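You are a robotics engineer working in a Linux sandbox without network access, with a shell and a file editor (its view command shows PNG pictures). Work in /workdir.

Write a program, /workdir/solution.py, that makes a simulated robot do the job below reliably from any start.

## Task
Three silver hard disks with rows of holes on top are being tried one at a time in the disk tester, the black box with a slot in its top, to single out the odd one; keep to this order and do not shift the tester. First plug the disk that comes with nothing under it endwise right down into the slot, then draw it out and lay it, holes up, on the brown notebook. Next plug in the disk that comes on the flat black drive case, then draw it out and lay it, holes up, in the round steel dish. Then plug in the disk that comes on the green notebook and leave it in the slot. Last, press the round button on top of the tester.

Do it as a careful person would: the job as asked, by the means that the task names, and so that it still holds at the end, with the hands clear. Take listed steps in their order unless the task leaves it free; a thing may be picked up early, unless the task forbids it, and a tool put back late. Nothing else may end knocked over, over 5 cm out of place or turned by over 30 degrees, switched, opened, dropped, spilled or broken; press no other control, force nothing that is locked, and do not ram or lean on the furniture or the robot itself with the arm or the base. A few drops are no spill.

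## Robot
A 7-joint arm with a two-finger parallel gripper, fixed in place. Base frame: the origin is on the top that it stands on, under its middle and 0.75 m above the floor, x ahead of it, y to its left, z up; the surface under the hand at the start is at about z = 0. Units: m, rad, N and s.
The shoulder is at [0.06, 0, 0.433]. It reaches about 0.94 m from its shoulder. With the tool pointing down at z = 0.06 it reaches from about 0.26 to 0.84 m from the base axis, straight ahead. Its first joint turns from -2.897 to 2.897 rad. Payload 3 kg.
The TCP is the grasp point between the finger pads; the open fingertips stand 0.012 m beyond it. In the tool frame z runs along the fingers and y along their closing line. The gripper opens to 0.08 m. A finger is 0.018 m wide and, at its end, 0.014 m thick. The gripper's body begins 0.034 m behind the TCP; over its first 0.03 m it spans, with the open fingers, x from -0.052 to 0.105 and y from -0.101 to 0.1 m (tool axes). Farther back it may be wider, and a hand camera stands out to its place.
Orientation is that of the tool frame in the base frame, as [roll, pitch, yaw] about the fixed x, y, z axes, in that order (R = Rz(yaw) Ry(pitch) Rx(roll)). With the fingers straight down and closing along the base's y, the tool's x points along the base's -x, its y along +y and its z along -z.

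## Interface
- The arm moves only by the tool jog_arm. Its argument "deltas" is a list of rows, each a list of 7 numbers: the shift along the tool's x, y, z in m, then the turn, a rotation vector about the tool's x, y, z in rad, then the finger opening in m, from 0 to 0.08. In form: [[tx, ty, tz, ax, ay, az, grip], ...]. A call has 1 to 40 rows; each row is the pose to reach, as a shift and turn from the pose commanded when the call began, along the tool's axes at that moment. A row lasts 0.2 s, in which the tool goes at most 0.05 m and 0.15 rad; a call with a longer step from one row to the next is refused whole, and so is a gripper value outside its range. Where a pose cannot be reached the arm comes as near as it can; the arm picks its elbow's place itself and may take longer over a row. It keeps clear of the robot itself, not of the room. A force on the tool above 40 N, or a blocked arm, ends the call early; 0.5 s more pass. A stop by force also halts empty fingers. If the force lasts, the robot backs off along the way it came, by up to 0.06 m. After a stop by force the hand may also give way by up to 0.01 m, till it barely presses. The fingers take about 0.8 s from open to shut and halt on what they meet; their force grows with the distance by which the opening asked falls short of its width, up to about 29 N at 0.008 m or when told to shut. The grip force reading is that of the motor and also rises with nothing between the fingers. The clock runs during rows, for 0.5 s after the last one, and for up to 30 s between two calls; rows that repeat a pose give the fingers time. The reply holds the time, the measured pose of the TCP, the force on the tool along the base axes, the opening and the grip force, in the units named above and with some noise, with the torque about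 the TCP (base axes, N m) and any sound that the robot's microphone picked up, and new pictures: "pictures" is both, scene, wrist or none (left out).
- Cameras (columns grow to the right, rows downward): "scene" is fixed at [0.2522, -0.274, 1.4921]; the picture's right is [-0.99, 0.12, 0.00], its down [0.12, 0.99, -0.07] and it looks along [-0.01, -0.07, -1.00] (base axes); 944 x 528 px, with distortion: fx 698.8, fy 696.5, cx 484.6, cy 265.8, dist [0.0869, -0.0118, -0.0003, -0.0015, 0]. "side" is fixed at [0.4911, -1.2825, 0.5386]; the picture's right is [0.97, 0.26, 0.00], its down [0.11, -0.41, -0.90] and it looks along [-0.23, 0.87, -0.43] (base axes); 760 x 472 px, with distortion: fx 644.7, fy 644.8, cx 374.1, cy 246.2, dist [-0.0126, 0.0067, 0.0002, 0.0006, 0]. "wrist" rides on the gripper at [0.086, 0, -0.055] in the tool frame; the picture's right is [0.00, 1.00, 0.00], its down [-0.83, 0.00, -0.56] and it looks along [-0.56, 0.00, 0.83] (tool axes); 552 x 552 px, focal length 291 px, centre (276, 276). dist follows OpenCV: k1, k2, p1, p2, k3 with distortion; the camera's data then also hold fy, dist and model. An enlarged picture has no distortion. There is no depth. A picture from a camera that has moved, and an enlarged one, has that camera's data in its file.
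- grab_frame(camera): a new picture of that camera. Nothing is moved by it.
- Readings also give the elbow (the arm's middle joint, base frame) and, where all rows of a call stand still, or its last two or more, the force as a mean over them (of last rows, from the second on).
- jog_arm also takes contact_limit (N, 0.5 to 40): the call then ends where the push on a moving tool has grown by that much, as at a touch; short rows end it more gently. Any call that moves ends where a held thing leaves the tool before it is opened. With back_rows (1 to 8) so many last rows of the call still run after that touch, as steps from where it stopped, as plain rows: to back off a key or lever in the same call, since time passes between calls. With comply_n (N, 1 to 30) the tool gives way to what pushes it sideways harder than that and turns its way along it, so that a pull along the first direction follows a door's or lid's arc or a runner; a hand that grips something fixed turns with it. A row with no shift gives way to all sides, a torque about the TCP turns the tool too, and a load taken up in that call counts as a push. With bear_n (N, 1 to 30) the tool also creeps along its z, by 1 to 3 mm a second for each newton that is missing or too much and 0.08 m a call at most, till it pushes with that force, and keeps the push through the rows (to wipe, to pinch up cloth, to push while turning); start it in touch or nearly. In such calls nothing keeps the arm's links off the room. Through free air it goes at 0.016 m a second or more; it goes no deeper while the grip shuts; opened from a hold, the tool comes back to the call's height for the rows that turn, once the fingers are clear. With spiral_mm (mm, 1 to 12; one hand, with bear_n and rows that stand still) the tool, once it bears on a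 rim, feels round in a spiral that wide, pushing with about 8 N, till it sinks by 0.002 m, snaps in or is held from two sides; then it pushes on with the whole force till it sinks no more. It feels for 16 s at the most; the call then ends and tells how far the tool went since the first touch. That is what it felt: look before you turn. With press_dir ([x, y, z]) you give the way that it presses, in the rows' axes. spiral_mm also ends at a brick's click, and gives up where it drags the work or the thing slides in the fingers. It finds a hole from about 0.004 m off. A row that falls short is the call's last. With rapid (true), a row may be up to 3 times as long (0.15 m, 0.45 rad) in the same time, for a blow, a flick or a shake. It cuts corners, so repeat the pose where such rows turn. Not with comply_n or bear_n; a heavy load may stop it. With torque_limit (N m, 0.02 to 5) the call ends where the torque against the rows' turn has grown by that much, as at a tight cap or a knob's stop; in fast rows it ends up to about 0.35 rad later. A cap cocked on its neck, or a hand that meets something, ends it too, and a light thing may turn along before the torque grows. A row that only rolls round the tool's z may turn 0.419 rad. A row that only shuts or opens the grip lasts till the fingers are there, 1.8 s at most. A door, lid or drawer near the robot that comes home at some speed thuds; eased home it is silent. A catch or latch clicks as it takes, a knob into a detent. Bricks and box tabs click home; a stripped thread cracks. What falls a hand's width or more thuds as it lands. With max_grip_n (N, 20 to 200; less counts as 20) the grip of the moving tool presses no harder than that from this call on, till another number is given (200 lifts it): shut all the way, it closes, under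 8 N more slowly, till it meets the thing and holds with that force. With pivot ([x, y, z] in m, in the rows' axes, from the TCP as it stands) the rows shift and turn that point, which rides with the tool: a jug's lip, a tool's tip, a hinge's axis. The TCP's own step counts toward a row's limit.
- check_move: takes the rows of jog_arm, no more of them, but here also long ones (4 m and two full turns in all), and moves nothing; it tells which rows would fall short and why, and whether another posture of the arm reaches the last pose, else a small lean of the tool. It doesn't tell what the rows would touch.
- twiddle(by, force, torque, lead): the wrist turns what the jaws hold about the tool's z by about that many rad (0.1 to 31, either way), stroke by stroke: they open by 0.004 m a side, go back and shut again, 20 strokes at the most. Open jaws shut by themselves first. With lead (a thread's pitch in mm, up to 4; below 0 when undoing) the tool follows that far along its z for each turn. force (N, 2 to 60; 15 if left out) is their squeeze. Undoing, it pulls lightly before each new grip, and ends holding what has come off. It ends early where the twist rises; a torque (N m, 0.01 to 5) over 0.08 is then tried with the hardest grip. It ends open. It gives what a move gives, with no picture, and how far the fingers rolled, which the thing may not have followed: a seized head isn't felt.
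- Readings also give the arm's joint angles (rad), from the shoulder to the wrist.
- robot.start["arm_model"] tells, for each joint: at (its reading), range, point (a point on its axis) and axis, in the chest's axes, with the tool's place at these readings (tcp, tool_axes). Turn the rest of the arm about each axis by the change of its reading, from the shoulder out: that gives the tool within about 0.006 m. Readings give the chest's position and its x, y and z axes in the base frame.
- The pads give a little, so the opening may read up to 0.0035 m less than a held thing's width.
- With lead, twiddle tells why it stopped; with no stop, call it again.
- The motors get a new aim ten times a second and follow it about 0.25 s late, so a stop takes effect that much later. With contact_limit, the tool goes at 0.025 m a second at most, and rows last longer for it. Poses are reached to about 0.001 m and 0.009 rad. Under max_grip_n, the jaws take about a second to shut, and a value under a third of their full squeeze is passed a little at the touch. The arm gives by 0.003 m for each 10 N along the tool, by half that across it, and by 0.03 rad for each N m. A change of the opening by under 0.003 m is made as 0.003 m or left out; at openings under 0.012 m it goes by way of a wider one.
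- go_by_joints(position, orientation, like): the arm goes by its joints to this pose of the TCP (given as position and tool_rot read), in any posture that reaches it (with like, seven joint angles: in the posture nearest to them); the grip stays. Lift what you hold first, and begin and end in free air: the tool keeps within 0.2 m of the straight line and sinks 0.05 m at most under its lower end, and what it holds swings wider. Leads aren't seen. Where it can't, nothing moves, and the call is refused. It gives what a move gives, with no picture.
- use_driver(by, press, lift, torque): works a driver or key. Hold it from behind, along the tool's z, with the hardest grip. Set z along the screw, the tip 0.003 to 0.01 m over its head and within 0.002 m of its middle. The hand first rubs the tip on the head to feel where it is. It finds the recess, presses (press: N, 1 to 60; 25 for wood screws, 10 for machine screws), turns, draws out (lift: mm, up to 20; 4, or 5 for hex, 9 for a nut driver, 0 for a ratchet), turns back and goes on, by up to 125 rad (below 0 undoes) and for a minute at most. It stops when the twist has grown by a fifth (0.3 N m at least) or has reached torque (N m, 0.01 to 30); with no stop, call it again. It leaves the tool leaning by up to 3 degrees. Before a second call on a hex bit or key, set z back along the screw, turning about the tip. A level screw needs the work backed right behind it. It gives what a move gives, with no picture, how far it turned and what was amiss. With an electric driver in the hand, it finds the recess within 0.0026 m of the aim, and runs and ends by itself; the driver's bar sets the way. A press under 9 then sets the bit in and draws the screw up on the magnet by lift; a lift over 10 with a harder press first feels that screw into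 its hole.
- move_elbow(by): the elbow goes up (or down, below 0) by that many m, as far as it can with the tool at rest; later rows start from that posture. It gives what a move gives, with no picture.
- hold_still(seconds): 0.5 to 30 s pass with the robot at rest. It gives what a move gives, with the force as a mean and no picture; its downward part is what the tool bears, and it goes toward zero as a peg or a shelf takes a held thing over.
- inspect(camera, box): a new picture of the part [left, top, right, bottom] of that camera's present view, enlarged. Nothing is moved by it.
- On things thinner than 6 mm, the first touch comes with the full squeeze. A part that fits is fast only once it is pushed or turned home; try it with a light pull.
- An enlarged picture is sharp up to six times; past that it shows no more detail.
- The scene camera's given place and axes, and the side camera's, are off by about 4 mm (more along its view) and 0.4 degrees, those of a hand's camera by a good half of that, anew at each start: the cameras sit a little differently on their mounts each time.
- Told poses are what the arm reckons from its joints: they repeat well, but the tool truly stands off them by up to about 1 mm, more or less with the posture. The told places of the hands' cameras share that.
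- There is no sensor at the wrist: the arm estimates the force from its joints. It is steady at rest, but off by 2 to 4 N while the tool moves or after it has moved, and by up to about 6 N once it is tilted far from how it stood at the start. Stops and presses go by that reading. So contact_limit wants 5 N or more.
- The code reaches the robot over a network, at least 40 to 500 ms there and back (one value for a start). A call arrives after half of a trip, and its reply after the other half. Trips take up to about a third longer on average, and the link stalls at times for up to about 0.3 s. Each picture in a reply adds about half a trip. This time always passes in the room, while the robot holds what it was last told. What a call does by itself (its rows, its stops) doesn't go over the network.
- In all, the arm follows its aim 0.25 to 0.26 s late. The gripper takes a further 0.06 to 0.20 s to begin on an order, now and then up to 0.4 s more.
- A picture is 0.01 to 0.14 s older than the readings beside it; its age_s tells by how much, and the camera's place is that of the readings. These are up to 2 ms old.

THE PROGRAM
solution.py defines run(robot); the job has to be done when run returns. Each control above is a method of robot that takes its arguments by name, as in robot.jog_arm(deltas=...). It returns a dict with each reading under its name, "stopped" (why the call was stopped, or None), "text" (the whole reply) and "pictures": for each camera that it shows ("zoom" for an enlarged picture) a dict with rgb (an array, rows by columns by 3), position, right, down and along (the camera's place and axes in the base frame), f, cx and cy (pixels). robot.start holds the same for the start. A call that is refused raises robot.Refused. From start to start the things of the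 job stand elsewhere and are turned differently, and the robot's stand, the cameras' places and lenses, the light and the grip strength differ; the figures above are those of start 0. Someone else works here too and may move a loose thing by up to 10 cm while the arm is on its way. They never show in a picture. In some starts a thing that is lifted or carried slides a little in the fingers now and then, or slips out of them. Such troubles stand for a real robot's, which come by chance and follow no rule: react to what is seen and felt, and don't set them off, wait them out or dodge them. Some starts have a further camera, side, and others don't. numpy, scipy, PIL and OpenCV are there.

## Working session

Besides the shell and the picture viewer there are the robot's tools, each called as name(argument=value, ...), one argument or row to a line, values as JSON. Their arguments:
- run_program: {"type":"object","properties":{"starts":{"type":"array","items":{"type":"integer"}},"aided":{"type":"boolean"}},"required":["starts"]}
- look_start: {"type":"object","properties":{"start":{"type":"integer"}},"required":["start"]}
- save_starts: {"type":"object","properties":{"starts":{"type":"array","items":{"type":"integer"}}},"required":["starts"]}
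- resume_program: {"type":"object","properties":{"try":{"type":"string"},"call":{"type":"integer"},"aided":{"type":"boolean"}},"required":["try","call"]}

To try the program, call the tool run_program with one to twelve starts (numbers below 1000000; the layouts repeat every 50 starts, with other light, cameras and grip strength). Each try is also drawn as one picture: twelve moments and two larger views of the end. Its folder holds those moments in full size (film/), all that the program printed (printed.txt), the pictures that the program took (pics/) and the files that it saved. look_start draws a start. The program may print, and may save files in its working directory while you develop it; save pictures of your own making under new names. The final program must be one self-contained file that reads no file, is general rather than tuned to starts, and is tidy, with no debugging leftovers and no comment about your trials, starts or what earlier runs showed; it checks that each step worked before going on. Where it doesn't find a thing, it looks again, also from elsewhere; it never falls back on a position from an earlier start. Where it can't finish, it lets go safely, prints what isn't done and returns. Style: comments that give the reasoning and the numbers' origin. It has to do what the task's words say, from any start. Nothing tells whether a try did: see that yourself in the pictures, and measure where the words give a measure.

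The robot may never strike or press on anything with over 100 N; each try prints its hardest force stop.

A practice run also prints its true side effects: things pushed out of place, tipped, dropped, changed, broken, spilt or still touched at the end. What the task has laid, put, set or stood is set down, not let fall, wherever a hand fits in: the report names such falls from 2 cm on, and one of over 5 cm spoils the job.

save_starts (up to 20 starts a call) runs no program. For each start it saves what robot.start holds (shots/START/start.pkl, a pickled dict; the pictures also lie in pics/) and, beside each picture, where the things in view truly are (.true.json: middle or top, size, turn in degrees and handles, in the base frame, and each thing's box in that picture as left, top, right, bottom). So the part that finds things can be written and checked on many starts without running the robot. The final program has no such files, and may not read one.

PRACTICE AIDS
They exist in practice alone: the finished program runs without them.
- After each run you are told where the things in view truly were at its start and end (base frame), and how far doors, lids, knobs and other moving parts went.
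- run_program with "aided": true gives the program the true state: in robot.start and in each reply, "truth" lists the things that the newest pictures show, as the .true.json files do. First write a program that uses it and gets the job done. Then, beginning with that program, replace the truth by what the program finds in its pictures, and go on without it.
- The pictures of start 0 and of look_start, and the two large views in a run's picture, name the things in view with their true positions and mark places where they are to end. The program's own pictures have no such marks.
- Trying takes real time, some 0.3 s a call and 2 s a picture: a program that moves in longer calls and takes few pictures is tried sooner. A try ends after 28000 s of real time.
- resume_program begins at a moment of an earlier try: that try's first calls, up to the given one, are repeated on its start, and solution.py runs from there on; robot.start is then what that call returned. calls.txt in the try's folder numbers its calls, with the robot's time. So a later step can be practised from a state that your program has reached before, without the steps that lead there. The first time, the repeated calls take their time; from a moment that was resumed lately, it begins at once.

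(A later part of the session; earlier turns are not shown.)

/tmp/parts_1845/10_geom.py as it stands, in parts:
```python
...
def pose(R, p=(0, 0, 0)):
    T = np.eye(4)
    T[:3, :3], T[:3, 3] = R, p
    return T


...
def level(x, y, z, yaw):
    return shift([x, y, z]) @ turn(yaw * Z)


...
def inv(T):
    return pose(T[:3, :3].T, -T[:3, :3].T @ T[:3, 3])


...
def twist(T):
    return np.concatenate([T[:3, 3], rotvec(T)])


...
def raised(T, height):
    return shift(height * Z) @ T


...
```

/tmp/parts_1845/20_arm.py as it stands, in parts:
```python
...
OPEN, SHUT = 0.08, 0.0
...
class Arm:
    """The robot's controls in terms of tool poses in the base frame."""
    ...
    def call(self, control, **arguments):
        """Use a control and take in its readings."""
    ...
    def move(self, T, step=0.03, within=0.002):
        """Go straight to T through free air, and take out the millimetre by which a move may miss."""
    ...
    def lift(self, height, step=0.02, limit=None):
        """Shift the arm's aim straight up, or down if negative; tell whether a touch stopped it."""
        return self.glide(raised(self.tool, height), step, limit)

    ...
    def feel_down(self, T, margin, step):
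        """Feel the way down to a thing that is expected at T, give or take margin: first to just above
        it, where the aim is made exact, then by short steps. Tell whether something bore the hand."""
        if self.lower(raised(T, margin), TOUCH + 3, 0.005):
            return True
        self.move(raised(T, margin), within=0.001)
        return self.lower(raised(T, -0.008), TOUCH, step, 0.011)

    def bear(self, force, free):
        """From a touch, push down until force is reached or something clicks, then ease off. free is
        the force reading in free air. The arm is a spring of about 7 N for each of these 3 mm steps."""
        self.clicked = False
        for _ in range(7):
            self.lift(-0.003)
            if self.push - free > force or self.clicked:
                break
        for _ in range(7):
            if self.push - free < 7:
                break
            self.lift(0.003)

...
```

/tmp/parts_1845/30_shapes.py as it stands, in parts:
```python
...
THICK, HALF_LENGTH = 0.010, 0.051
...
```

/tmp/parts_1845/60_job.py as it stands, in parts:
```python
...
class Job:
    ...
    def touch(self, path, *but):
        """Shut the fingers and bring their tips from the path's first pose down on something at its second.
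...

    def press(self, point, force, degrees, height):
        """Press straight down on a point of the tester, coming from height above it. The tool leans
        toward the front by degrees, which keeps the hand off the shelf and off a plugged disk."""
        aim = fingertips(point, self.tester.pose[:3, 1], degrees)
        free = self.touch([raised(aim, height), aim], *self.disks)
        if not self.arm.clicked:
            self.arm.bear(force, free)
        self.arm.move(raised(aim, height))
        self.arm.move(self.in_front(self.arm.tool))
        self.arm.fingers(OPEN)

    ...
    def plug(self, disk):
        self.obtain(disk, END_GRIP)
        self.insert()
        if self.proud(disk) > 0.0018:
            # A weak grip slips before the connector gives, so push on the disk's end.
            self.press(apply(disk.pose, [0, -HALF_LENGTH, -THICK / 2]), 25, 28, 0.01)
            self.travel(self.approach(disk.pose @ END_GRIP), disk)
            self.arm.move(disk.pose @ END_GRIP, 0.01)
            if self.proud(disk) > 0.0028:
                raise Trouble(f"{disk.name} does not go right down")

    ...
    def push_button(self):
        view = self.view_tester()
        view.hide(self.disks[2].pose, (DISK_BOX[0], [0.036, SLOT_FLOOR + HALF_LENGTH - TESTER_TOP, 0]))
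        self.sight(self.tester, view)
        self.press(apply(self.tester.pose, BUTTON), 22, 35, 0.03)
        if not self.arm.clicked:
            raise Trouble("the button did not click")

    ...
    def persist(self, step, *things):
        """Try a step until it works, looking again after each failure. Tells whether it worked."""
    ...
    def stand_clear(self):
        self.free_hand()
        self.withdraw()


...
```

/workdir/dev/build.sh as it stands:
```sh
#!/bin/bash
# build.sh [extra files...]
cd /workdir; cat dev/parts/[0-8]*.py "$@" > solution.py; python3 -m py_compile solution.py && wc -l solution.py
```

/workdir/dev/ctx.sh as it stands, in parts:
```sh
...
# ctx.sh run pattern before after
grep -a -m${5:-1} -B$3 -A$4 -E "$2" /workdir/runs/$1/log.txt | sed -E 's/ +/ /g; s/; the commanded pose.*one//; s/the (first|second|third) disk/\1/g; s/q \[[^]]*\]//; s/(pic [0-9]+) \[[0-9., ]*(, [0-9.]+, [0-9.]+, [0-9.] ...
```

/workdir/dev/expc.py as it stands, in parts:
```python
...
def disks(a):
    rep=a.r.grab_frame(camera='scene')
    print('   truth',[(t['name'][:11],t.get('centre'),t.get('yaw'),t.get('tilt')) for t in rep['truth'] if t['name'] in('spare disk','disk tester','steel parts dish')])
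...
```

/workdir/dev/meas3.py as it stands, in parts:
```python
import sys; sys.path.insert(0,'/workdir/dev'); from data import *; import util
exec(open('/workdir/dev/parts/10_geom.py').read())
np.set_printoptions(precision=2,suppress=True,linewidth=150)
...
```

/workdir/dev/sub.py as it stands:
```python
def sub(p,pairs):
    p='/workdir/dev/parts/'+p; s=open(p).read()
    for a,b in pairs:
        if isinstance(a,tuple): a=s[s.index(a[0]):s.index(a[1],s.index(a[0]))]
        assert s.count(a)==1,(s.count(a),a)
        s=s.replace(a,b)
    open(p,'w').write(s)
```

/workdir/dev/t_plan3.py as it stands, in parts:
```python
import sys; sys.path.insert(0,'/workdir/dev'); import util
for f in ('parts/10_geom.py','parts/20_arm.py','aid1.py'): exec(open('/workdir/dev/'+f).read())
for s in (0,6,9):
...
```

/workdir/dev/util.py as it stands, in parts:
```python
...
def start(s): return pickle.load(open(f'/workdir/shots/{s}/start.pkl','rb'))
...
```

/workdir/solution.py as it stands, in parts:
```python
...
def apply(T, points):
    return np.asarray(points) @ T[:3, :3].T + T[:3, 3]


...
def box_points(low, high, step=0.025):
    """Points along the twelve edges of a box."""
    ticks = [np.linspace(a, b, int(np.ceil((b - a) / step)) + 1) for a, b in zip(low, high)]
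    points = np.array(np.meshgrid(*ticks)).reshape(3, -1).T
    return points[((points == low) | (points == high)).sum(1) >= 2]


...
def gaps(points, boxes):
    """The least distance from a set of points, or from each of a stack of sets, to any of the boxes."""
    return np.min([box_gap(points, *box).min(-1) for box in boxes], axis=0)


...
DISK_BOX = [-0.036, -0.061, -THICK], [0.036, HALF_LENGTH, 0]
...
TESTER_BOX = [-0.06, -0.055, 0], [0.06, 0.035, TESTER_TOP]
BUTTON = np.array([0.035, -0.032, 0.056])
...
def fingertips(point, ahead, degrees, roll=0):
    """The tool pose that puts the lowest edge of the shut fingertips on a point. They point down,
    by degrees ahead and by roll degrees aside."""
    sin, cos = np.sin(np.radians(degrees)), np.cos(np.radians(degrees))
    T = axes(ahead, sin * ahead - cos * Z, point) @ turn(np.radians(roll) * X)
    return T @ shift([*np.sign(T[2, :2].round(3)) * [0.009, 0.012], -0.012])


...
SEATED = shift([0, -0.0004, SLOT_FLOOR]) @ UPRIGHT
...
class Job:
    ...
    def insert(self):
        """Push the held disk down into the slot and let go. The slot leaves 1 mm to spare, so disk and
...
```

```bash
cd /workdir; grep -a ">> jog_arm" runs/046_start110/log.txt | tail -1; cat > /tmp/probe.py <<'EOF'


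def run(robot):
    arm = Arm(robot); arm.grip = SHUT
    print('start', arm.tool[2, 3], arm.push, [l for l in robot.start['text'].splitlines() if l.startswith('heard')])
    for dz in [-0.0015] * 5 + [0.003] * 4:
        way = twist(inv(arm.tool) @ raised(arm.tool, dz))
        r = arm.call('jog_arm', deltas=[way.tolist() + [0.0]] * 2)
        print(r['position'], r['force'], r['stopped'], [l for l in r['text'].splitlines() if l.startswith('heard')])
EOF
dev/build.sh /tmp/probe.py
```

```text
[333   536]    >> jog_arm stopped in row 7: the force on the tool changed by as much as was asked; the commanded pose now lies on the row's line, as far along as the tool got ['heard: click']
1738 solution.py
```

resume_program(
  try="046_start110",
  call=333,
  aided=true,
)

```text
start 110: the program ran to its end; ended at 547 s after 9 calls; force stops 1, the hardest at 40 N; side effects: none; picture: runs/049_start110/film.png
truly, at the start (base frame, m): spare disk middle [0.279, -0.216, 0.005], turned 45.0 degrees; disk tester bay top [0.693, 0.057, 0.02], turned -45.0 degrees; brown notebook middle [0.326, -0.012, 0.004], turned -89.0 degrees; spare disk middle [0.386, -0.322, 0.021], turned 45.0 degrees; steel parts dish middle [0.767, -0.227, 0.021], turned 111.0 degrees; spare disk middle [0.506, -0.442, 0.012], turned 45.0 degrees; test button middle [0.695, 0.009, 0.055], slid to -0.0 (shut 0.0, open 0.002); external drive middle [0.389, -0.318, 0.008], turned -45.0 degrees; laptop battery middle [0.58, -0.268, 0.009], turned -40.0 degrees; green notebook cover middle [0.503, -0.46, 0.007], turned to -0.0 degrees (shut 0.0, open 180.0); green notebook middle [0.502, -0.459, 0.003], turned -45.0 degrees
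truly, at the end (base frame, m): spare disk middle [0.329, -0.012, 0.013], turned -179.0 degrees; brown notebook middle [0.326, -0.012, 0.004], turned -89.0 degrees; spare disk middle [0.766, -0.224, 0.028], turned -60.0 degrees; steel parts dish middle [0.767, -0.227, 0.021], turned 111.0 degrees; spare disk middle [0.694, 0.057, 0.076], turned -132.0 degrees; test button middle [0.695, 0.01, 0.055], slid to -0.0 (shut 0.0, open 0.002); disk tester middle [0.686, 0.05, 0.028], turned -45.0 degrees; disk tester cord middle [0.619, 0.16, 0.031]; black power adapter middle [0.542, 0.189, 0.039], turned -45.0 degrees; power strip middle [0.539, 0.185, 0.021], turned -45.0 degrees; power strip switch middle [0.603, 0.25, 0.045], turned to -12.0 degrees (shut -12.0, open 12.0); power strip cord middle [0.685, 0.314, 0.042]; laptop battery middle [0.58, -0.268, 0.009], turned -40.0 degrees; sponge middle [0.82, 0.128, 0.339]; small white plug middle [0.435, 0.18, 0.004], turned 109.0 degrees; black micro plug middle [0.472, 0.241, 0.004], turned -137.0 degrees
truly, parts that move: test button slides from 0 (shut) to 2 (open) mm: -0 at the start, -0 to 1.3 on the way, -0 at the end; green notebook cover turns from 0 (shut) to 180 (open) degrees: -0 at the start, -0 to -0 on the way, -0 at the end; power strip switch turns from -12 (shut) to 12 (open) degrees: -12 at the start, -12 to -12 on the way, -12 at the end; brown notebook cover turns from 0 (shut) to 180 (open) degrees: -0 at the start, -0 to -0 on the way, -0 at the end; top blue drawer tower drawer slides from 0 (shut) to 304 (open) mm: 0 at the start, 0 to 0 on the way, 0 at the end
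start 0.0708 2.5 ['heard: click']
[0.6966, 0.0099, 0.0705] [-2.5, -0.2, 6.6] None []
[0.6966, 0.0099, 0.0705] [-5.5, -0.5, 12.1] None []
[0.6966, 0.0099, 0.0705] [-4.2, 0.0, 13.0] None []
[0.6967, 0.0098, 0.0705] [-5.1, 0.4, 16.1] None []
[0.6967, 0.0098, 0.0704] [-5.4, 1.4, 18.5] None []
[0.6967, 0.0098, 0.0704] [-4.3, 1.2, 14.3] None []
[0.6965, 0.0097, 0.0705] [-1.9, 0.6, 7.0] None []
[0.6963, 0.0093, 0.0717] [-1.0, -0.7, 1.4] None []
[0.6961, 0.0095, 0.0751] [-1.0, -0.4, 0.6] None []
```

```bash
cd /workdir; dev/build.sh >/dev/null; cat > /tmp/g.py <<'EOF'
import sys; sys.path.insert(0,'/workdir')
from solution import *
np.set_printoptions(precision=1, suppress=True)
for deg in (35, 40):
  for roll in (0, 8, -8, 12, -12):
    T = fingertips(BUTTON - 0.003*Z, Y, deg, roll)
    pts = apply(T, np.vstack([box_points([-0.02, -0.102, -0.1], [0.02, 0.102, -0.034], .004), box_points([-0.052, -0.018, -0.082], [-0.03, 0.018, -0.042], .004), box_points([0.075, -0.015, -0.082], [0.105, 0.015, -0.046], .004)]))
    k = pts[:,2].argmin()
    print(deg, roll, 'disk', gaps(pts, [(SEATED, *DISK_BOX)])*1000, 'tester', gaps(pts, [(np.eye(4), *TESTER_BOX)])*1000, 'lowest', pts[k]*1000, 'tcp', T[:3,3]*1000)
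EOF
python3 /tmp/g.py
```

```text
35 0 disk 16.691239222249425 tester 31.880004914071584 lowest [ 17.  -98.2  72.6] tcp [ 35.  -31.5  68. ]
35 8 disk 16.945007959070175 tester 28.636283637977627 lowest [ 48.5 -97.4  71.5] tcp [ 24.8 -32.4  69.3]
35 -8 disk 15.886855411422083 tester 19.39533330595029 lowest [ 21.5 -97.4  71.5] tcp [ 45.2 -32.4  69.3]
35 12 disk 17.318003343510384 tester 27.141532972109392 lowest [132.6 -56.1  68.2] tcp [ 25.8 -32.8  69.8]
35 -12 disk 15.142102430355017 tester 13.516609673892926 lowest [-62.6 -56.1  68.2] tcp [ 44.2 -32.8  69.8]
40 0 disk 19.424736914570044 tester 30.159134718645287 lowest [ 17.  -99.7  66.7] tcp [ 35.  -32.8  68. ]
40 8 disk 19.64701576523806 tester 26.901730163155317 lowest [ 48.5 -98.8  65.7] tcp [ 24.8 -33.8  69.2]
40 -8 disk 18.672503244746245 tester 17.54892720641007 lowest [ 21.5 -98.8  65.7] tcp [ 45.2 -33.8  69.2]
40 12 disk 19.99251990935501 tester 25.42595311431917 lowest [ 52.1 -98.1  64.9] tcp [ 25.8 -34.3  69.7]
40 -12 disk 17.976013404791033 tester 11.598405448076111 lowest [ 17.9 -98.1  64.9] tcp [ 44.2 -34.3  69.7]
```

```bash
cd /workdir/dev; cat > /tmp/e91.py <<'EOF'
from sub import sub
sub('20_arm.py' if 'def bear' in open('parts/20_arm.py').read() else '10_geom.py', [(("    def bear(self, force, free):", "        for _ in range(7):\n            if self.push - free < 7:"), '''    def bear(self, force, free):
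        """From a touch, push down until force is reached, then ease off. free is the force reading
        in free air. The arm is a spring of about 7 N for each of these 3 mm steps."""
        for _ in range(7):
            if self.lift(-0.003) or self.push - free > force:
                break
''')])
EOF
cat sub.py; PYTHONPATH=. python3 /tmp/e91.py; grep -n -A14 "def bear" parts/20_arm.py
```

```text
def sub(p,pairs):
    p='/workdir/dev/parts/'+p; s=open(p).read()
    for a,b in pairs:
        if isinstance(a,tuple): a=s[s.index(a[0]):s.index(a[1],s.index(a[0]))]
        assert s.count(a)==1,(s.count(a),a)
        s=s.replace(a,b)
    open(p,'w').write(s)
231:    def bear(self, force, free):
232-        """From a touch, push down until force is reached, then ease off. free is the force reading
233-        in free air. The arm is a spring of about 7 N for each of these 3 mm steps."""
234-        for _ in range(7):
235-            if self.lift(-0.003) or self.push - free > force:
236-                break
237-        for _ in range(7):
238-            if self.push - free < 7:
239-                break
240-            self.lift(0.003)
241-
242-    def wipe(self, way, force):
243-        """From a touch, go along way while pressing down with force."""
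244-        self.glide(shift(way) @ self.tool, 0.005, bear_n=force, press_dir=(-self.tool[2, :3]).tolist())
245-
```

```bash
cd /workdir/dev; cat > /tmp/e92.py <<'EOF'
from sub import sub
sub('60_job.py', [
("""    def press(self, point, force, degrees, height):
        \"\"\"Press straight down on a point of the tester, coming from height above it. The tool leans
        toward the front by degrees, which keeps the hand off the shelf and off a plugged disk.\"\"\"
        aim = fingertips(point, self.tester.pose[:3, 1], degrees)
        free = self.touch([raised(aim, height), aim], *self.disks)
        if not self.arm.clicked:
            self.arm.bear(force, free)
""", """    def press(self, point, force, height, degrees, roll=0):
        \"\"\"Press straight down on a point of the tester, coming from height above it. The tool leans
        toward the front by degrees, which keeps the hand off the shelf and off a plugged disk.\"\"\"
        aim = fingertips(point, self.tester.pose[:3, 1], degrees, roll)
        self.arm.bear(force, self.touch([raised(aim, height), aim], *self.disks))
"""),
("-THICK / 2]), 25, 28, 0.01)", "-THICK / 2]), force=25, height=0.01, degrees=28)"),
("""        self.press(apply(self.tester.pose, BUTTON), 22, 35, 0.03)
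""", """        # The button stands only 1 mm proud, so it takes a corner of the fingertips to press it home.
        self.press(apply(self.tester.pose, BUTTON), force=10, height=0.03, degrees=35, roll=12)
""")])
EOF
PYTHONPATH=. python3 /tmp/e92.py; cd ..; cat > /tmp/probe.py <<'EOF'


def run(robot):
    job = Job(robot)
    for s in (job.survey, job.calibrate, job.register): job.persist(s)
    job.disks[2].pose = job.tester.pose @ SEATED
    job.persist(job.push_button); job.stand_clear()
EOF
dev/build.sh dev/hook.py /tmp/probe.py
```

```text
1819 solution.py
```

run_program(
  starts=[110,73,112],
  aided=true,
)

```text
start 110: the program ran to its end; ended at 75 s after 51 calls; force stops 0; side effects: none; picture: runs/050_start110/film.png
truly, at the start (base frame, m): spare disk middle [0.279, -0.216, 0.005], turned 45.0 degrees; disk tester bay top [0.693, 0.057, 0.02], turned -45.0 degrees; brown notebook middle [0.326, -0.012, 0.004], turned -89.0 degrees; spare disk middle [0.386, -0.322, 0.021], turned 45.0 degrees; steel parts dish middle [0.767, -0.227, 0.021], turned 111.0 degrees; spare disk middle [0.506, -0.442, 0.012], turned 45.0 degrees; test button middle [0.695, 0.009, 0.055], slid to -0.0 (shut 0.0, open 0.002); external drive middle [0.389, -0.318, 0.008], turned -45.0 degrees; laptop battery middle [0.58, -0.268, 0.009], turned -40.0 degrees; green notebook cover middle [0.503, -0.46, 0.007], turned to -0.0 degrees (shut 0.0, open 180.0); green notebook middle [0.502, -0.459, 0.003], turned -45.0 degrees
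truly, at the end (base frame, m): spare disk middle [0.279, -0.216, 0.005], turned 45.0 degrees; disk tester bay top [0.693, 0.057, 0.02], turned -45.0 degrees; brown notebook middle [0.326, -0.012, 0.004], turned -89.0 degrees; spare disk middle [0.386, -0.322, 0.021], turned 45.0 degrees; steel parts dish middle [0.767, -0.227, 0.021], turned 111.0 degrees; spare disk middle [0.506, -0.442, 0.012], turned 45.0 degrees; test button middle [0.695, 0.009, 0.055], slid to -0.0 (shut 0.0, open 0.002); disk tester middle [0.686, 0.05, 0.028], turned -45.0 degrees; disk tester cord middle [0.619, 0.16, 0.031]; black power adapter middle [0.542, 0.189, 0.039], turned -45.0 degrees; laptop battery middle [0.58, -0.268, 0.009], turned -40.0 degrees; power strip middle [0.539, 0.185, 0.021], turned -45.0 degrees; power strip switch middle [0.603, 0.25, 0.045], turned to -12.0 degrees (shut -12.0, open 12.0); small white plug middle [0.435, 0.18, 0.004], turned 109.0 degrees; brown notebook cover middle [0.326, -0.012, 0.008], turned to -0.0 degrees (shut 0.0, open 180.0); black micro plug middle [0.472, 0.241, 0.004], turned -137.0 degrees
truly, parts that move: test button slides from 0 (shut) to 2 (open) mm: -0 at the start, -0 to 1.2 on the way, -0 at the end; green notebook cover turns from 0 (shut) to 180 (open) degrees: -0 at the start, -0 to -0 on the way, -0 at the end; speaker volume knob turns from 0 (shut) to 270 (open) degrees: 0 at the start, 0 to 0 on the way, 0 at the end; brown notebook cover turns from 0 (shut) to 180 (open) degrees: -0 at the start, -0 to -0 on the way, -0 at the end; power strip switch turns from -12 (shut) to 12 (open) degrees: -12 at the start, -12 to -12 on the way, -12 at the end

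start 73: the program ran to its end; ended at 69 s after 57 calls; force stops 0; side effects: none; picture: runs/050_start73/film.png
truly, at the start (base frame, m): spare disk middle [0.045, -0.35, 0.005], turned 0.0 degrees; disk tester bay top [0.53, -0.45, 0.02], turned -90.0 degrees; brown notebook middle [0.13, -0.209, 0.004], turned 100.0 degrees; spare disk middle [0.045, -0.5, 0.021], turned 0.0 degrees; steel parts dish middle [0.56, -0.648, 0.021], turned 135.0 degrees; spare disk middle [0.045, -0.67, 0.012], turned 0.0 degrees; test button middle [0.498, -0.485, 0.055], slid to -0.0 (shut 0.0, open 0.002); external drive middle [0.05, -0.5, 0.008], turned -90.0 degrees; laptop battery middle [0.22, -0.6, 0.009], turned -85.0 degrees; green notebook cover middle [0.03, -0.681, 0.007], turned to -0.0 degrees (shut 0.0, open 180.0); green notebook middle [0.03, -0.68, 0.003], turned -90.0 degrees; brown notebook cover middle [0.13, -0.209, 0.008], turned to -0.0 degrees (shut 0.0, open 180.0)
truly, at the end (base frame, m): spare disk middle [0.045, -0.35, 0.005], turned 0.0 degrees; disk tester bay top [0.53, -0.45, 0.02], turned -90.0 degrees; brown notebook middle [0.13, -0.209, 0.004], turned 100.0 degrees; spare disk middle [0.045, -0.5, 0.021], turned 0.0 degrees; steel parts dish middle [0.56, -0.648, 0.021], turned 135.0 degrees; spare disk middle [0.045, -0.67, 0.012], turned 0.0 degrees; test button middle [0.498, -0.485, 0.055], slid to -0.0 (shut 0.0, open 0.002); disk tester middle [0.52, -0.45, 0.028], turned -90.0 degrees; disk tester cord middle [0.551, -0.325, 0.031]; black power adapter middle [0.517, -0.25, 0.039], turned -90.0 degrees; laptop battery middle [0.22, -0.6, 0.009], turned -85.0 degrees; power strip middle [0.512, -0.25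, 0.021], turned -90.0 degrees; power strip switch middle [0.604, -0.25, 0.045], turned to -12.0 degrees (shut -12.0, open 12.0); small white plug middle [0.434, -0.181, 0.004], turned 64.0 degrees; black micro plug middle [0.504, -0.164, 0.004], turned 177.0 degrees; sponge middle [0.67, -0.49, 0.339]
truly, parts that move: test button slides from 0 (shut) to 2 (open) mm: -0 at the start, -0 to 1.2 on the way, -0 at the end; green notebook cover turns from 0 (shut) to 180 (open) degrees: -0 at the start, -0 to -0 on the way, -0 at the end; brown notebook cover turns from 0 (shut) to 180 (open) degrees: -0 at the start, -0 to -0 on the way, -0 at the end; speaker volume knob turns from 0 (shut) to 270 (open) degrees: 0 at the start, 0 to 0 on the way, 0 at the end; power strip switch turns from -12 (shut) to 12 (open) degrees: -12 at the start, -12 to -12 on the way, -12 at the end

start 112: the program ran to its end; ended at 64 s after 54 calls; force stops 0; side effects: none; picture: runs/050_start112/film.png
truly, at the start (base frame, m): spare disk middle [0.35, 0.045, 0.005], turned 90.0 degrees; disk tester bay top [0.45, 0.53, 0.02], turned 0.0 degrees; brown notebook middle [0.315, 0.215, 0.004], turned -17.0 degrees; spare disk middle [0.5, 0.045, 0.021], turned 90.0 degrees; steel parts dish middle [0.679, 0.562, 0.021], turned -14.0 degrees; spare disk middle [0.67, 0.045, 0.012], turned 90.0 degrees; test button middle [0.485, 0.498, 0.055], slid to -0.0 (shut 0.0, open 0.002); disk tester middle [0.45, 0.52, 0.028], turned 0.0 degrees; brown notebook cover middle [0.315, 0.215, 0.008], turned to -0.0 degrees (shut 0.0, open 180.0); black power adapter middle [0.25, 0.517, 0.039], turned 0.0 degrees; disk tester cord middle [0.325, 0.551, 0.031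]; power strip middle [0.25, 0.512, 0.021], turned 0.0 degrees; usb stick middle [0.21, 0.62, 0.328], turned 60.0 degrees; paint brush middle [0.35, 0.67, 0.331], turned 86.0 degrees; small white plug middle [0.181, 0.434, 0.004], turned 154.0 degrees; speaker volume knob middle [0.1, 0.534, 0.222], turned to 0.0 degrees (shut 0.0, open 270.0)
truly, at the end (base frame, m): spare disk middle [0.35, 0.045, 0.005], turned 90.0 degrees; disk tester bay top [0.45, 0.53, 0.02], turned 0.0 degrees; brown notebook middle [0.315, 0.215, 0.004], turned -17.0 degrees; spare disk middle [0.5, 0.045, 0.021], turned 90.0 degrees; steel parts dish middle [0.679, 0.562, 0.021], turned -14.0 degrees; spare disk middle [0.67, 0.045, 0.012], turned 90.0 degrees; test button middle [0.485, 0.498, 0.055], slid to -0.0 (shut 0.0, open 0.002); disk tester middle [0.45, 0.52, 0.028], turned 0.0 degrees; disk tester cord middle [0.325, 0.551, 0.031]; black power adapter middle [0.25, 0.517, 0.039], turned 0.0 degrees; laptop battery middle [0.6, 0.22, 0.009], turned 5.0 degrees; power strip middle [0.25, 0.512, 0.021], turned 0.0 degrees; brown notebook cover middle [0.315, 0.215, 0.008], turned to -0.0 degrees (shut 0.0, open 180.0); power strip switch middle [0.25, 0.604, 0.045], turned to -12.0 degrees (shut -12.0, open 12.0); small white plug middle [0.181, 0.434, 0.004], turned 154.0 degrees; black micro plug middle [0.164, 0.504, 0.004], turned -92.0 degrees
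truly, parts that move: test button slides from 0 (shut) to 2 (open) mm: -0 at the start, -0 to 1.1 on the way, -0 at the end; brown notebook cover turns from 0 (shut) to 180 (open) degrees: -0 at the start, -0 to -0 on the way, -0 at the end; speaker volume knob turns from 0 (shut) to 270 (open) degrees: 0 at the start, 0 to 0 on the way, 0 at the end; green notebook cover turns from 0 (shut) to 180 (open) degrees: -0 at the start, -0 to -0 on the way, -0 at the end; power strip switch turns from -12 (shut) to 12 (open) degrees: -12 at the start, -12 to -12 on the way, -12 at the end
```

```bash
cd /workdir; for s in 110 73 112; do tail -7 runs/050_start$s/log.txt | sed -E 's/; the commanded pose.*got//' | cut -c1-170; echo; done; cat > /tmp/probe.py <<'EOF'


def run(robot):
    arm = Arm(robot); arm.grip = SHUT
    tester = level(0.693, 0.057, 0, np.radians(-45))
    arm.move(raised(arm.tool, 0.01))
    for roll, off in ((12, 0), (25, 0), (25, 0.003), (25, -0.003)):
        aim = fingertips(apply(tester, BUTTON + off * X), tester[:3, 1], 35, roll)
        arm.move(raised(aim, 0.012)); free = arm.push
        arm.feel_down(aim, 0.006, 0.0015)
        z0 = arm.tool[2, 3] - aim[2, 3]
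        for _ in range(2): arm.lift(-0.003)
        print(roll, off, round(z0 * 1000, 1), round((arm.tool[2, 3] - aim[2, 3]) * 1000, 1), arm.push - free, arm.clicked)
        arm.lift(0.015)
EOF
dev/build.sh /tmp/probe.py; tail -9 runs/050_start110/calls.txt
```

```text
[ 37    52]   sight the tester pic 18 0.84 moved 0.5 at [-0.2  0.2  0. ] err [ 1.1  0.1 -2. ]
[ 37    52]   press
[ 41    60]    travel [ 25.6 -32.9 103.2] q [-0.7  0.9  0.7  2.   0.4  0.3  1.6] gap 59 
[ 42    62]    lower False left -0.7 F 1.2
[ 43    64]    >> jog_arm stopped in row 5: the force on the tool changed by as much as was asked ['heard: click']
[ 43    64]    lower True left 9.8 F 2.7
[ 47    68]    bear z 72.2 F 2.7 free 0.1 click True

[ 43    47]   sight the tester pic 27 0.82 moved 0.6 at [-0.1  0.5  0. ] err [ 0.8  1.  -2. ]
[ 43    47]   press
[ 47    55]    travel [ 26.3 -31.6 103.1] q [-1.5  1.   0.6  1.9  0.4  0.4  1.6] gap 59 
[ 48    57]    lower False left -0.1 F 0.3
[ 49    59]    >> jog_arm stopped in row 6: the force on the tool changed by as much as was asked ['heard: click']
[ 49    59]    lower True left 9.8 F 1.4
[ 53    63]    bear z 72.6 F 1.5 free -0.1 click True

[ 42    45]   sight the tester pic 23 0.89 moved 0.8 at [ 0.2 -0.2 -0.7] err [-1.3  0.4 -1.9]
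[ 42    45]   press
[ 46    52]    travel [ 25.5 -32.3 102.6] q [0.2 1.  0.6 1.9 0.5 0.3 1.6] gap 60 
[ 47    54]    lower False left 0.1 F 1.5
[ 48    56]    >> jog_arm stopped in row 5: the force on the tool changed by as much as was asked ['heard: click']
[ 48    56]    lower True left 9.6 F 3.1
[ 50    58]    bear z 72.4 F 3.2 free -1.0 click True

1740 solution.py
43 63.5 s jog_arm
44 64.8 s jog_arm
45 66.0 s jog_arm
46 67.2 s jog_arm
47 68.4 s jog_arm
48 69.6 s jog_arm
49 71.2 s jog_arm
50 73.2 s jog_arm
51 74.6 s jog_arm
```

resume_program(
  try="050_start110",
  call=42,
  aided=true,
)

```text
start 110: the program ran to its end; ended at 100 s after 27 calls; force stops 0; side effects: none; picture: runs/051_start110/film.png
truly, at the start (base frame, m): spare disk middle [0.279, -0.216, 0.005], turned 45.0 degrees; disk tester bay top [0.693, 0.057, 0.02], turned -45.0 degrees; brown notebook middle [0.326, -0.012, 0.004], turned -89.0 degrees; spare disk middle [0.386, -0.322, 0.021], turned 45.0 degrees; steel parts dish middle [0.767, -0.227, 0.021], turned 111.0 degrees; spare disk middle [0.506, -0.442, 0.012], turned 45.0 degrees; test button middle [0.695, 0.009, 0.055], slid to -0.0 (shut 0.0, open 0.002); external drive middle [0.389, -0.318, 0.008], turned -45.0 degrees; laptop battery middle [0.58, -0.268, 0.009], turned -40.0 degrees; green notebook cover middle [0.503, -0.46, 0.007], turned to -0.0 degrees (shut 0.0, open 180.0); green notebook middle [0.502, -0.459, 0.003], turned -45.0 degrees
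truly, at the end (base frame, m): spare disk middle [0.279, -0.216, 0.005], turned 45.0 degrees; disk tester bay top [0.693, 0.057, 0.02], turned -45.0 degrees; brown notebook middle [0.326, -0.012, 0.004], turned -89.0 degrees; spare disk middle [0.386, -0.322, 0.021], turned 45.0 degrees; steel parts dish middle [0.767, -0.227, 0.021], turned 111.0 degrees; spare disk middle [0.506, -0.442, 0.012], turned 45.0 degrees; test button middle [0.695, 0.009, 0.055], slid to -0.0 (shut 0.0, open 0.002); disk tester middle [0.686, 0.05, 0.028], turned -45.0 degrees; disk tester cord middle [0.619, 0.16, 0.031]; black power adapter middle [0.542, 0.189, 0.039], turned -45.0 degrees; power strip middle [0.539, 0.185, 0.021], turned -45.0 degrees; power strip switch middle [0.603, 0.25, 0.045], turned to -12.0 degrees (shut -12.0, open 12.0); power strip cord middle [0.685, 0.314, 0.042]; sponge middle [0.82, 0.128, 0.339]; small white plug middle [0.435, 0.18, 0.004], turned 109.0 degrees; laptop battery middle [0.58, -0.268, 0.009], turned -40.0 degrees
truly, parts that move: test button slides from 0 (shut) to 2 (open) mm: -0 at the start, -0 to 1.2 on the way, -0 at the end; green notebook cover turns from 0 (shut) to 180 (open) degrees: -0 at the start, -0 to -0 on the way, -0 at the end; speaker volume knob turns from 0 (shut) to 270 (open) degrees: 0 at the start, 0 to 0 on the way, 0 at the end; brown notebook cover turns from 0 (shut) to 180 (open) degrees: -0 at the start, -0 to -0 on the way, -0 at the end; power strip switch turns from -12 (shut) to 12 (open) degrees: -12 at the start, -12 to -12 on the way, -12 at the end
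12 0 -0.6 -1.0 15.2 True
25 0 -0.2 -0.7 18.3 True
25 0.003 -0.3 -0.8 16.1 True
25 -0.003 -0.2 -0.7 17.400000000000002 True
```

```bash
cd /workdir/dev; cat > /tmp/e93.py <<'EOF'
from sub import sub
sub('60_job.py', [
("def press(self, point, force, height, degrees, roll=0):", "def press(self, point, force, height, degrees):"),
("aim = fingertips(point, self.tester.pose[:3, 1], degrees, roll)", "aim = fingertips(point, self.tester.pose[:3, 1], degrees)"),
("""        # The button stands only 1 mm proud, so it takes a corner of the fingertips to press it home.
        self.press(apply(self.tester.pose, BUTTON), force=10, height=0.03, degrees=35, roll=12)
""", """        # The button stands 1 mm proud and clicks at under 6 N; 10 N press it flush with the top.
        self.press(apply(self.tester.pose, BUTTON), force=10, height=0.03, degrees=35)
""")])
EOF
PYTHONPATH=. python3 /tmp/e93.py; cd ..; dev/build.sh; awk 'length > 120 {print FILENAME": "FNR": "length}' dev/parts/*.py; python3 -m pyflakes solution.py 2>&1 | head
```

```text
1726 solution.py
dev/parts/20_arm.py: 144: 129
dev/parts/20_arm.py: 259: 129
dev/parts/40_view.py: 38: 121
dev/parts/40_view.py: 128: 123
dev/parts/40_view.py: 176: 122
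dev/parts/40_view.py: 202: 121
dev/parts/40_view.py: 215: 138
dev/parts/50_eyes.py: 16: 127
dev/parts/50_eyes.py: 57: 123
dev/parts/50_eyes.py: 99: 122
dev/parts/50_eyes.py: 144: 123
dev/parts/50_eyes.py: 148: 122
dev/parts/50_eyes.py: 149: 128
dev/parts/50_eyes.py: 180: 124
dev/parts/60_job.py: 217: 122
dev/parts/60_job.py: 289: 123
dev/parts/60_job.py: 318: 135
dev/parts/60_job.py: 320: 121
dev/parts/60_job.py: 394: 123
dev/parts/60_job.py: 423: 136
dev/parts/60_job.py: 426: 123
dev/parts/60_job.py: 439: 125
dev/parts/60_job.py: 440: 126
dev/parts/60_job.py: 558: 122
dev/parts/60_job.py: 659: 121
dev/parts/60_job.py: 669: 121
dev/parts/60_job.py: 678: 128
python3.13: No module named pyflakes
```

```bash
cd /workdir; awk 'length > 120 {print FILENAME": "FNR": "$0}' dev/parts/*.py | sed 's#dev/parts/##'
```

```text
20_arm.py: 144:                 vias = start + self.random.uniform(0.2, 0.8, (600, 1)) * (goal - start) + self.random.normal(0, spread, (600, 7))
20_arm.py: 259:                     reply = self.call("go_by_joints", position=aim[:3, 3].tolist(), orientation=angles.tolist(), like=q.tolist())
40_view.py: 38:             x, y = (x * gain + 2 * p1 * x * y + p2 * (r2 + 2 * x * x), y * gain + p1 * (r2 + 2 * y * y) + 2 * p2 * x * y)
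40_view.py: 128:             trials = best[random.integers(len(best), size=1500)] + share * np.array(spread) * random.normal(size=(1500, 6))
40_view.py: 176:         spectra = [fft.fft2(valid * field, size) for field in (self.directions(gx, gy), signed / (np.abs(signed) + 0.03))]
40_view.py: 202:             contours, tree = cv2.findContours((grey > threshold).astype(np.uint8), cv2.RETR_CCOMP, cv2.CHAIN_APPROX_NONE)
40_view.py: 215:                     if len(corners) == 4 and all(np.linalg.norm(corners[:, None] - other, axis=2).min(1).max() > 3 for other, _ in found):
50_eyes.py: 16:         return [T for rest in self.rests for T in view.search(self.outline, rest, middle * [1, 1, 0], half, count, self.turns)]
50_eyes.py: 57:         return [(self.pose @ turn(k * np.pi / 3 * Z), high * [-1, -1, 0], high) for k in range(3) if self.pose is not None]
50_eyes.py: 99:         return score >= self.least + 0.06 * (face < 0) and abs(face) > 0.3 and shown > 0.65 and holes[:, 2].min() > -0.015
50_eyes.py: 144:         guesses = thing.guesses(view, middle, half, count + 3) + thing.hints + ([] if thing.pose is None else [thing.pose])
50_eyes.py: 148:         thing.hints = [T for score, T in guesses if score > 0.5 and abs(view.squareness(T)) < 0.3][:20] + thing.hints[:40]
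50_eyes.py: 149:         guesses = [T for score, T in guesses if score > 0.25 and thing.coloured_right(view, T) and thing.convincing(1, T, view)]
50_eyes.py: 180:                 near = camera == "wrist" and np.linalg.norm(view.camera[:3, 3] - T[:3, 3]) < 0.32  # else heights are unsure
60_job.py: 217:                 middle, half = (self.drawn_in[:3, 3], 0.7) if self.bench is None else (apply(self.bench, -0.25 * Y), 0.45)
60_job.py: 289:         sample.rests, sample.spread, sample.least = [raised(HOLES_UP, 0.008)], (0.005, 0.005, 0.012, 0.01, 0.01, 0.08), 0.8
60_job.py: 318:         sides = [(0, 0), (45, 0), (45, 35), (-45, 35), (-45, 0)] + [(yaw, tip) for tip in (20, 0) for yaw in (90, -90, 180, 135, -135)]
60_job.py: 320:             if len(sightings) < 5 and self.visit([disk.pose @ turn(yaw * Z) @ turn(-tip * X) @ raised(FLAT_GRIP, 0.08)]):
60_job.py: 394:             room = np.min([at_start[fits]] + [gaps(hands[fits] + share * way, boxes) for share in (0.33, 0.67, 1)], axis=0)
60_job.py: 423:         ways = np.array([length * turn(yaw * Z)[:3, 0] for length in (0, 0.025, 0.05, 0.08, 0.12) for yaw in yaw_of(self.bench) + YAWS])
60_job.py: 426:         worth = far[0] - far + 50 * np.minimum(swept - min(gaps(body, boxes), 0.002), 0)  # it must not push anything along
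60_job.py: 439:         boxes, corners = self.around(disk), apply(disk.pose, box_points([-0.036, -HALF_LENGTH, -THICK], DISK_BOX[1], step=1))
60_job.py: 440:         crest, foot = (corners[np.abs(corners[:, 2] - z) < 0.012].mean(0) for z in (corners[:, 2].max(), corners[:, 2].min()))
60_job.py: 558:                     if aim[2, 2] < -0.3 and self.clear_of(apply(raised(goal, 0.001), box_points(*DISK_BOX, 0.01)), boxes):
60_job.py: 659:         return beside(disk.pose, target.pose) < target.leeway and lean(disk.pose, HOLES_UP) < 0.2 and abs(height) < 0.008
60_job.py: 669:         return min((target.pose @ level(0, 0, target.seat, yaw) @ shift(0.003 * Y) @ HOLES_UP for yaw in YAWS), key=cost)
60_job.py: 678:             asides = [goal @ shift([side * 0.11, back, 0.1]) @ inv(self.in_hand) for side in (1, -1) for back in (-0.03, -0.07)]
```

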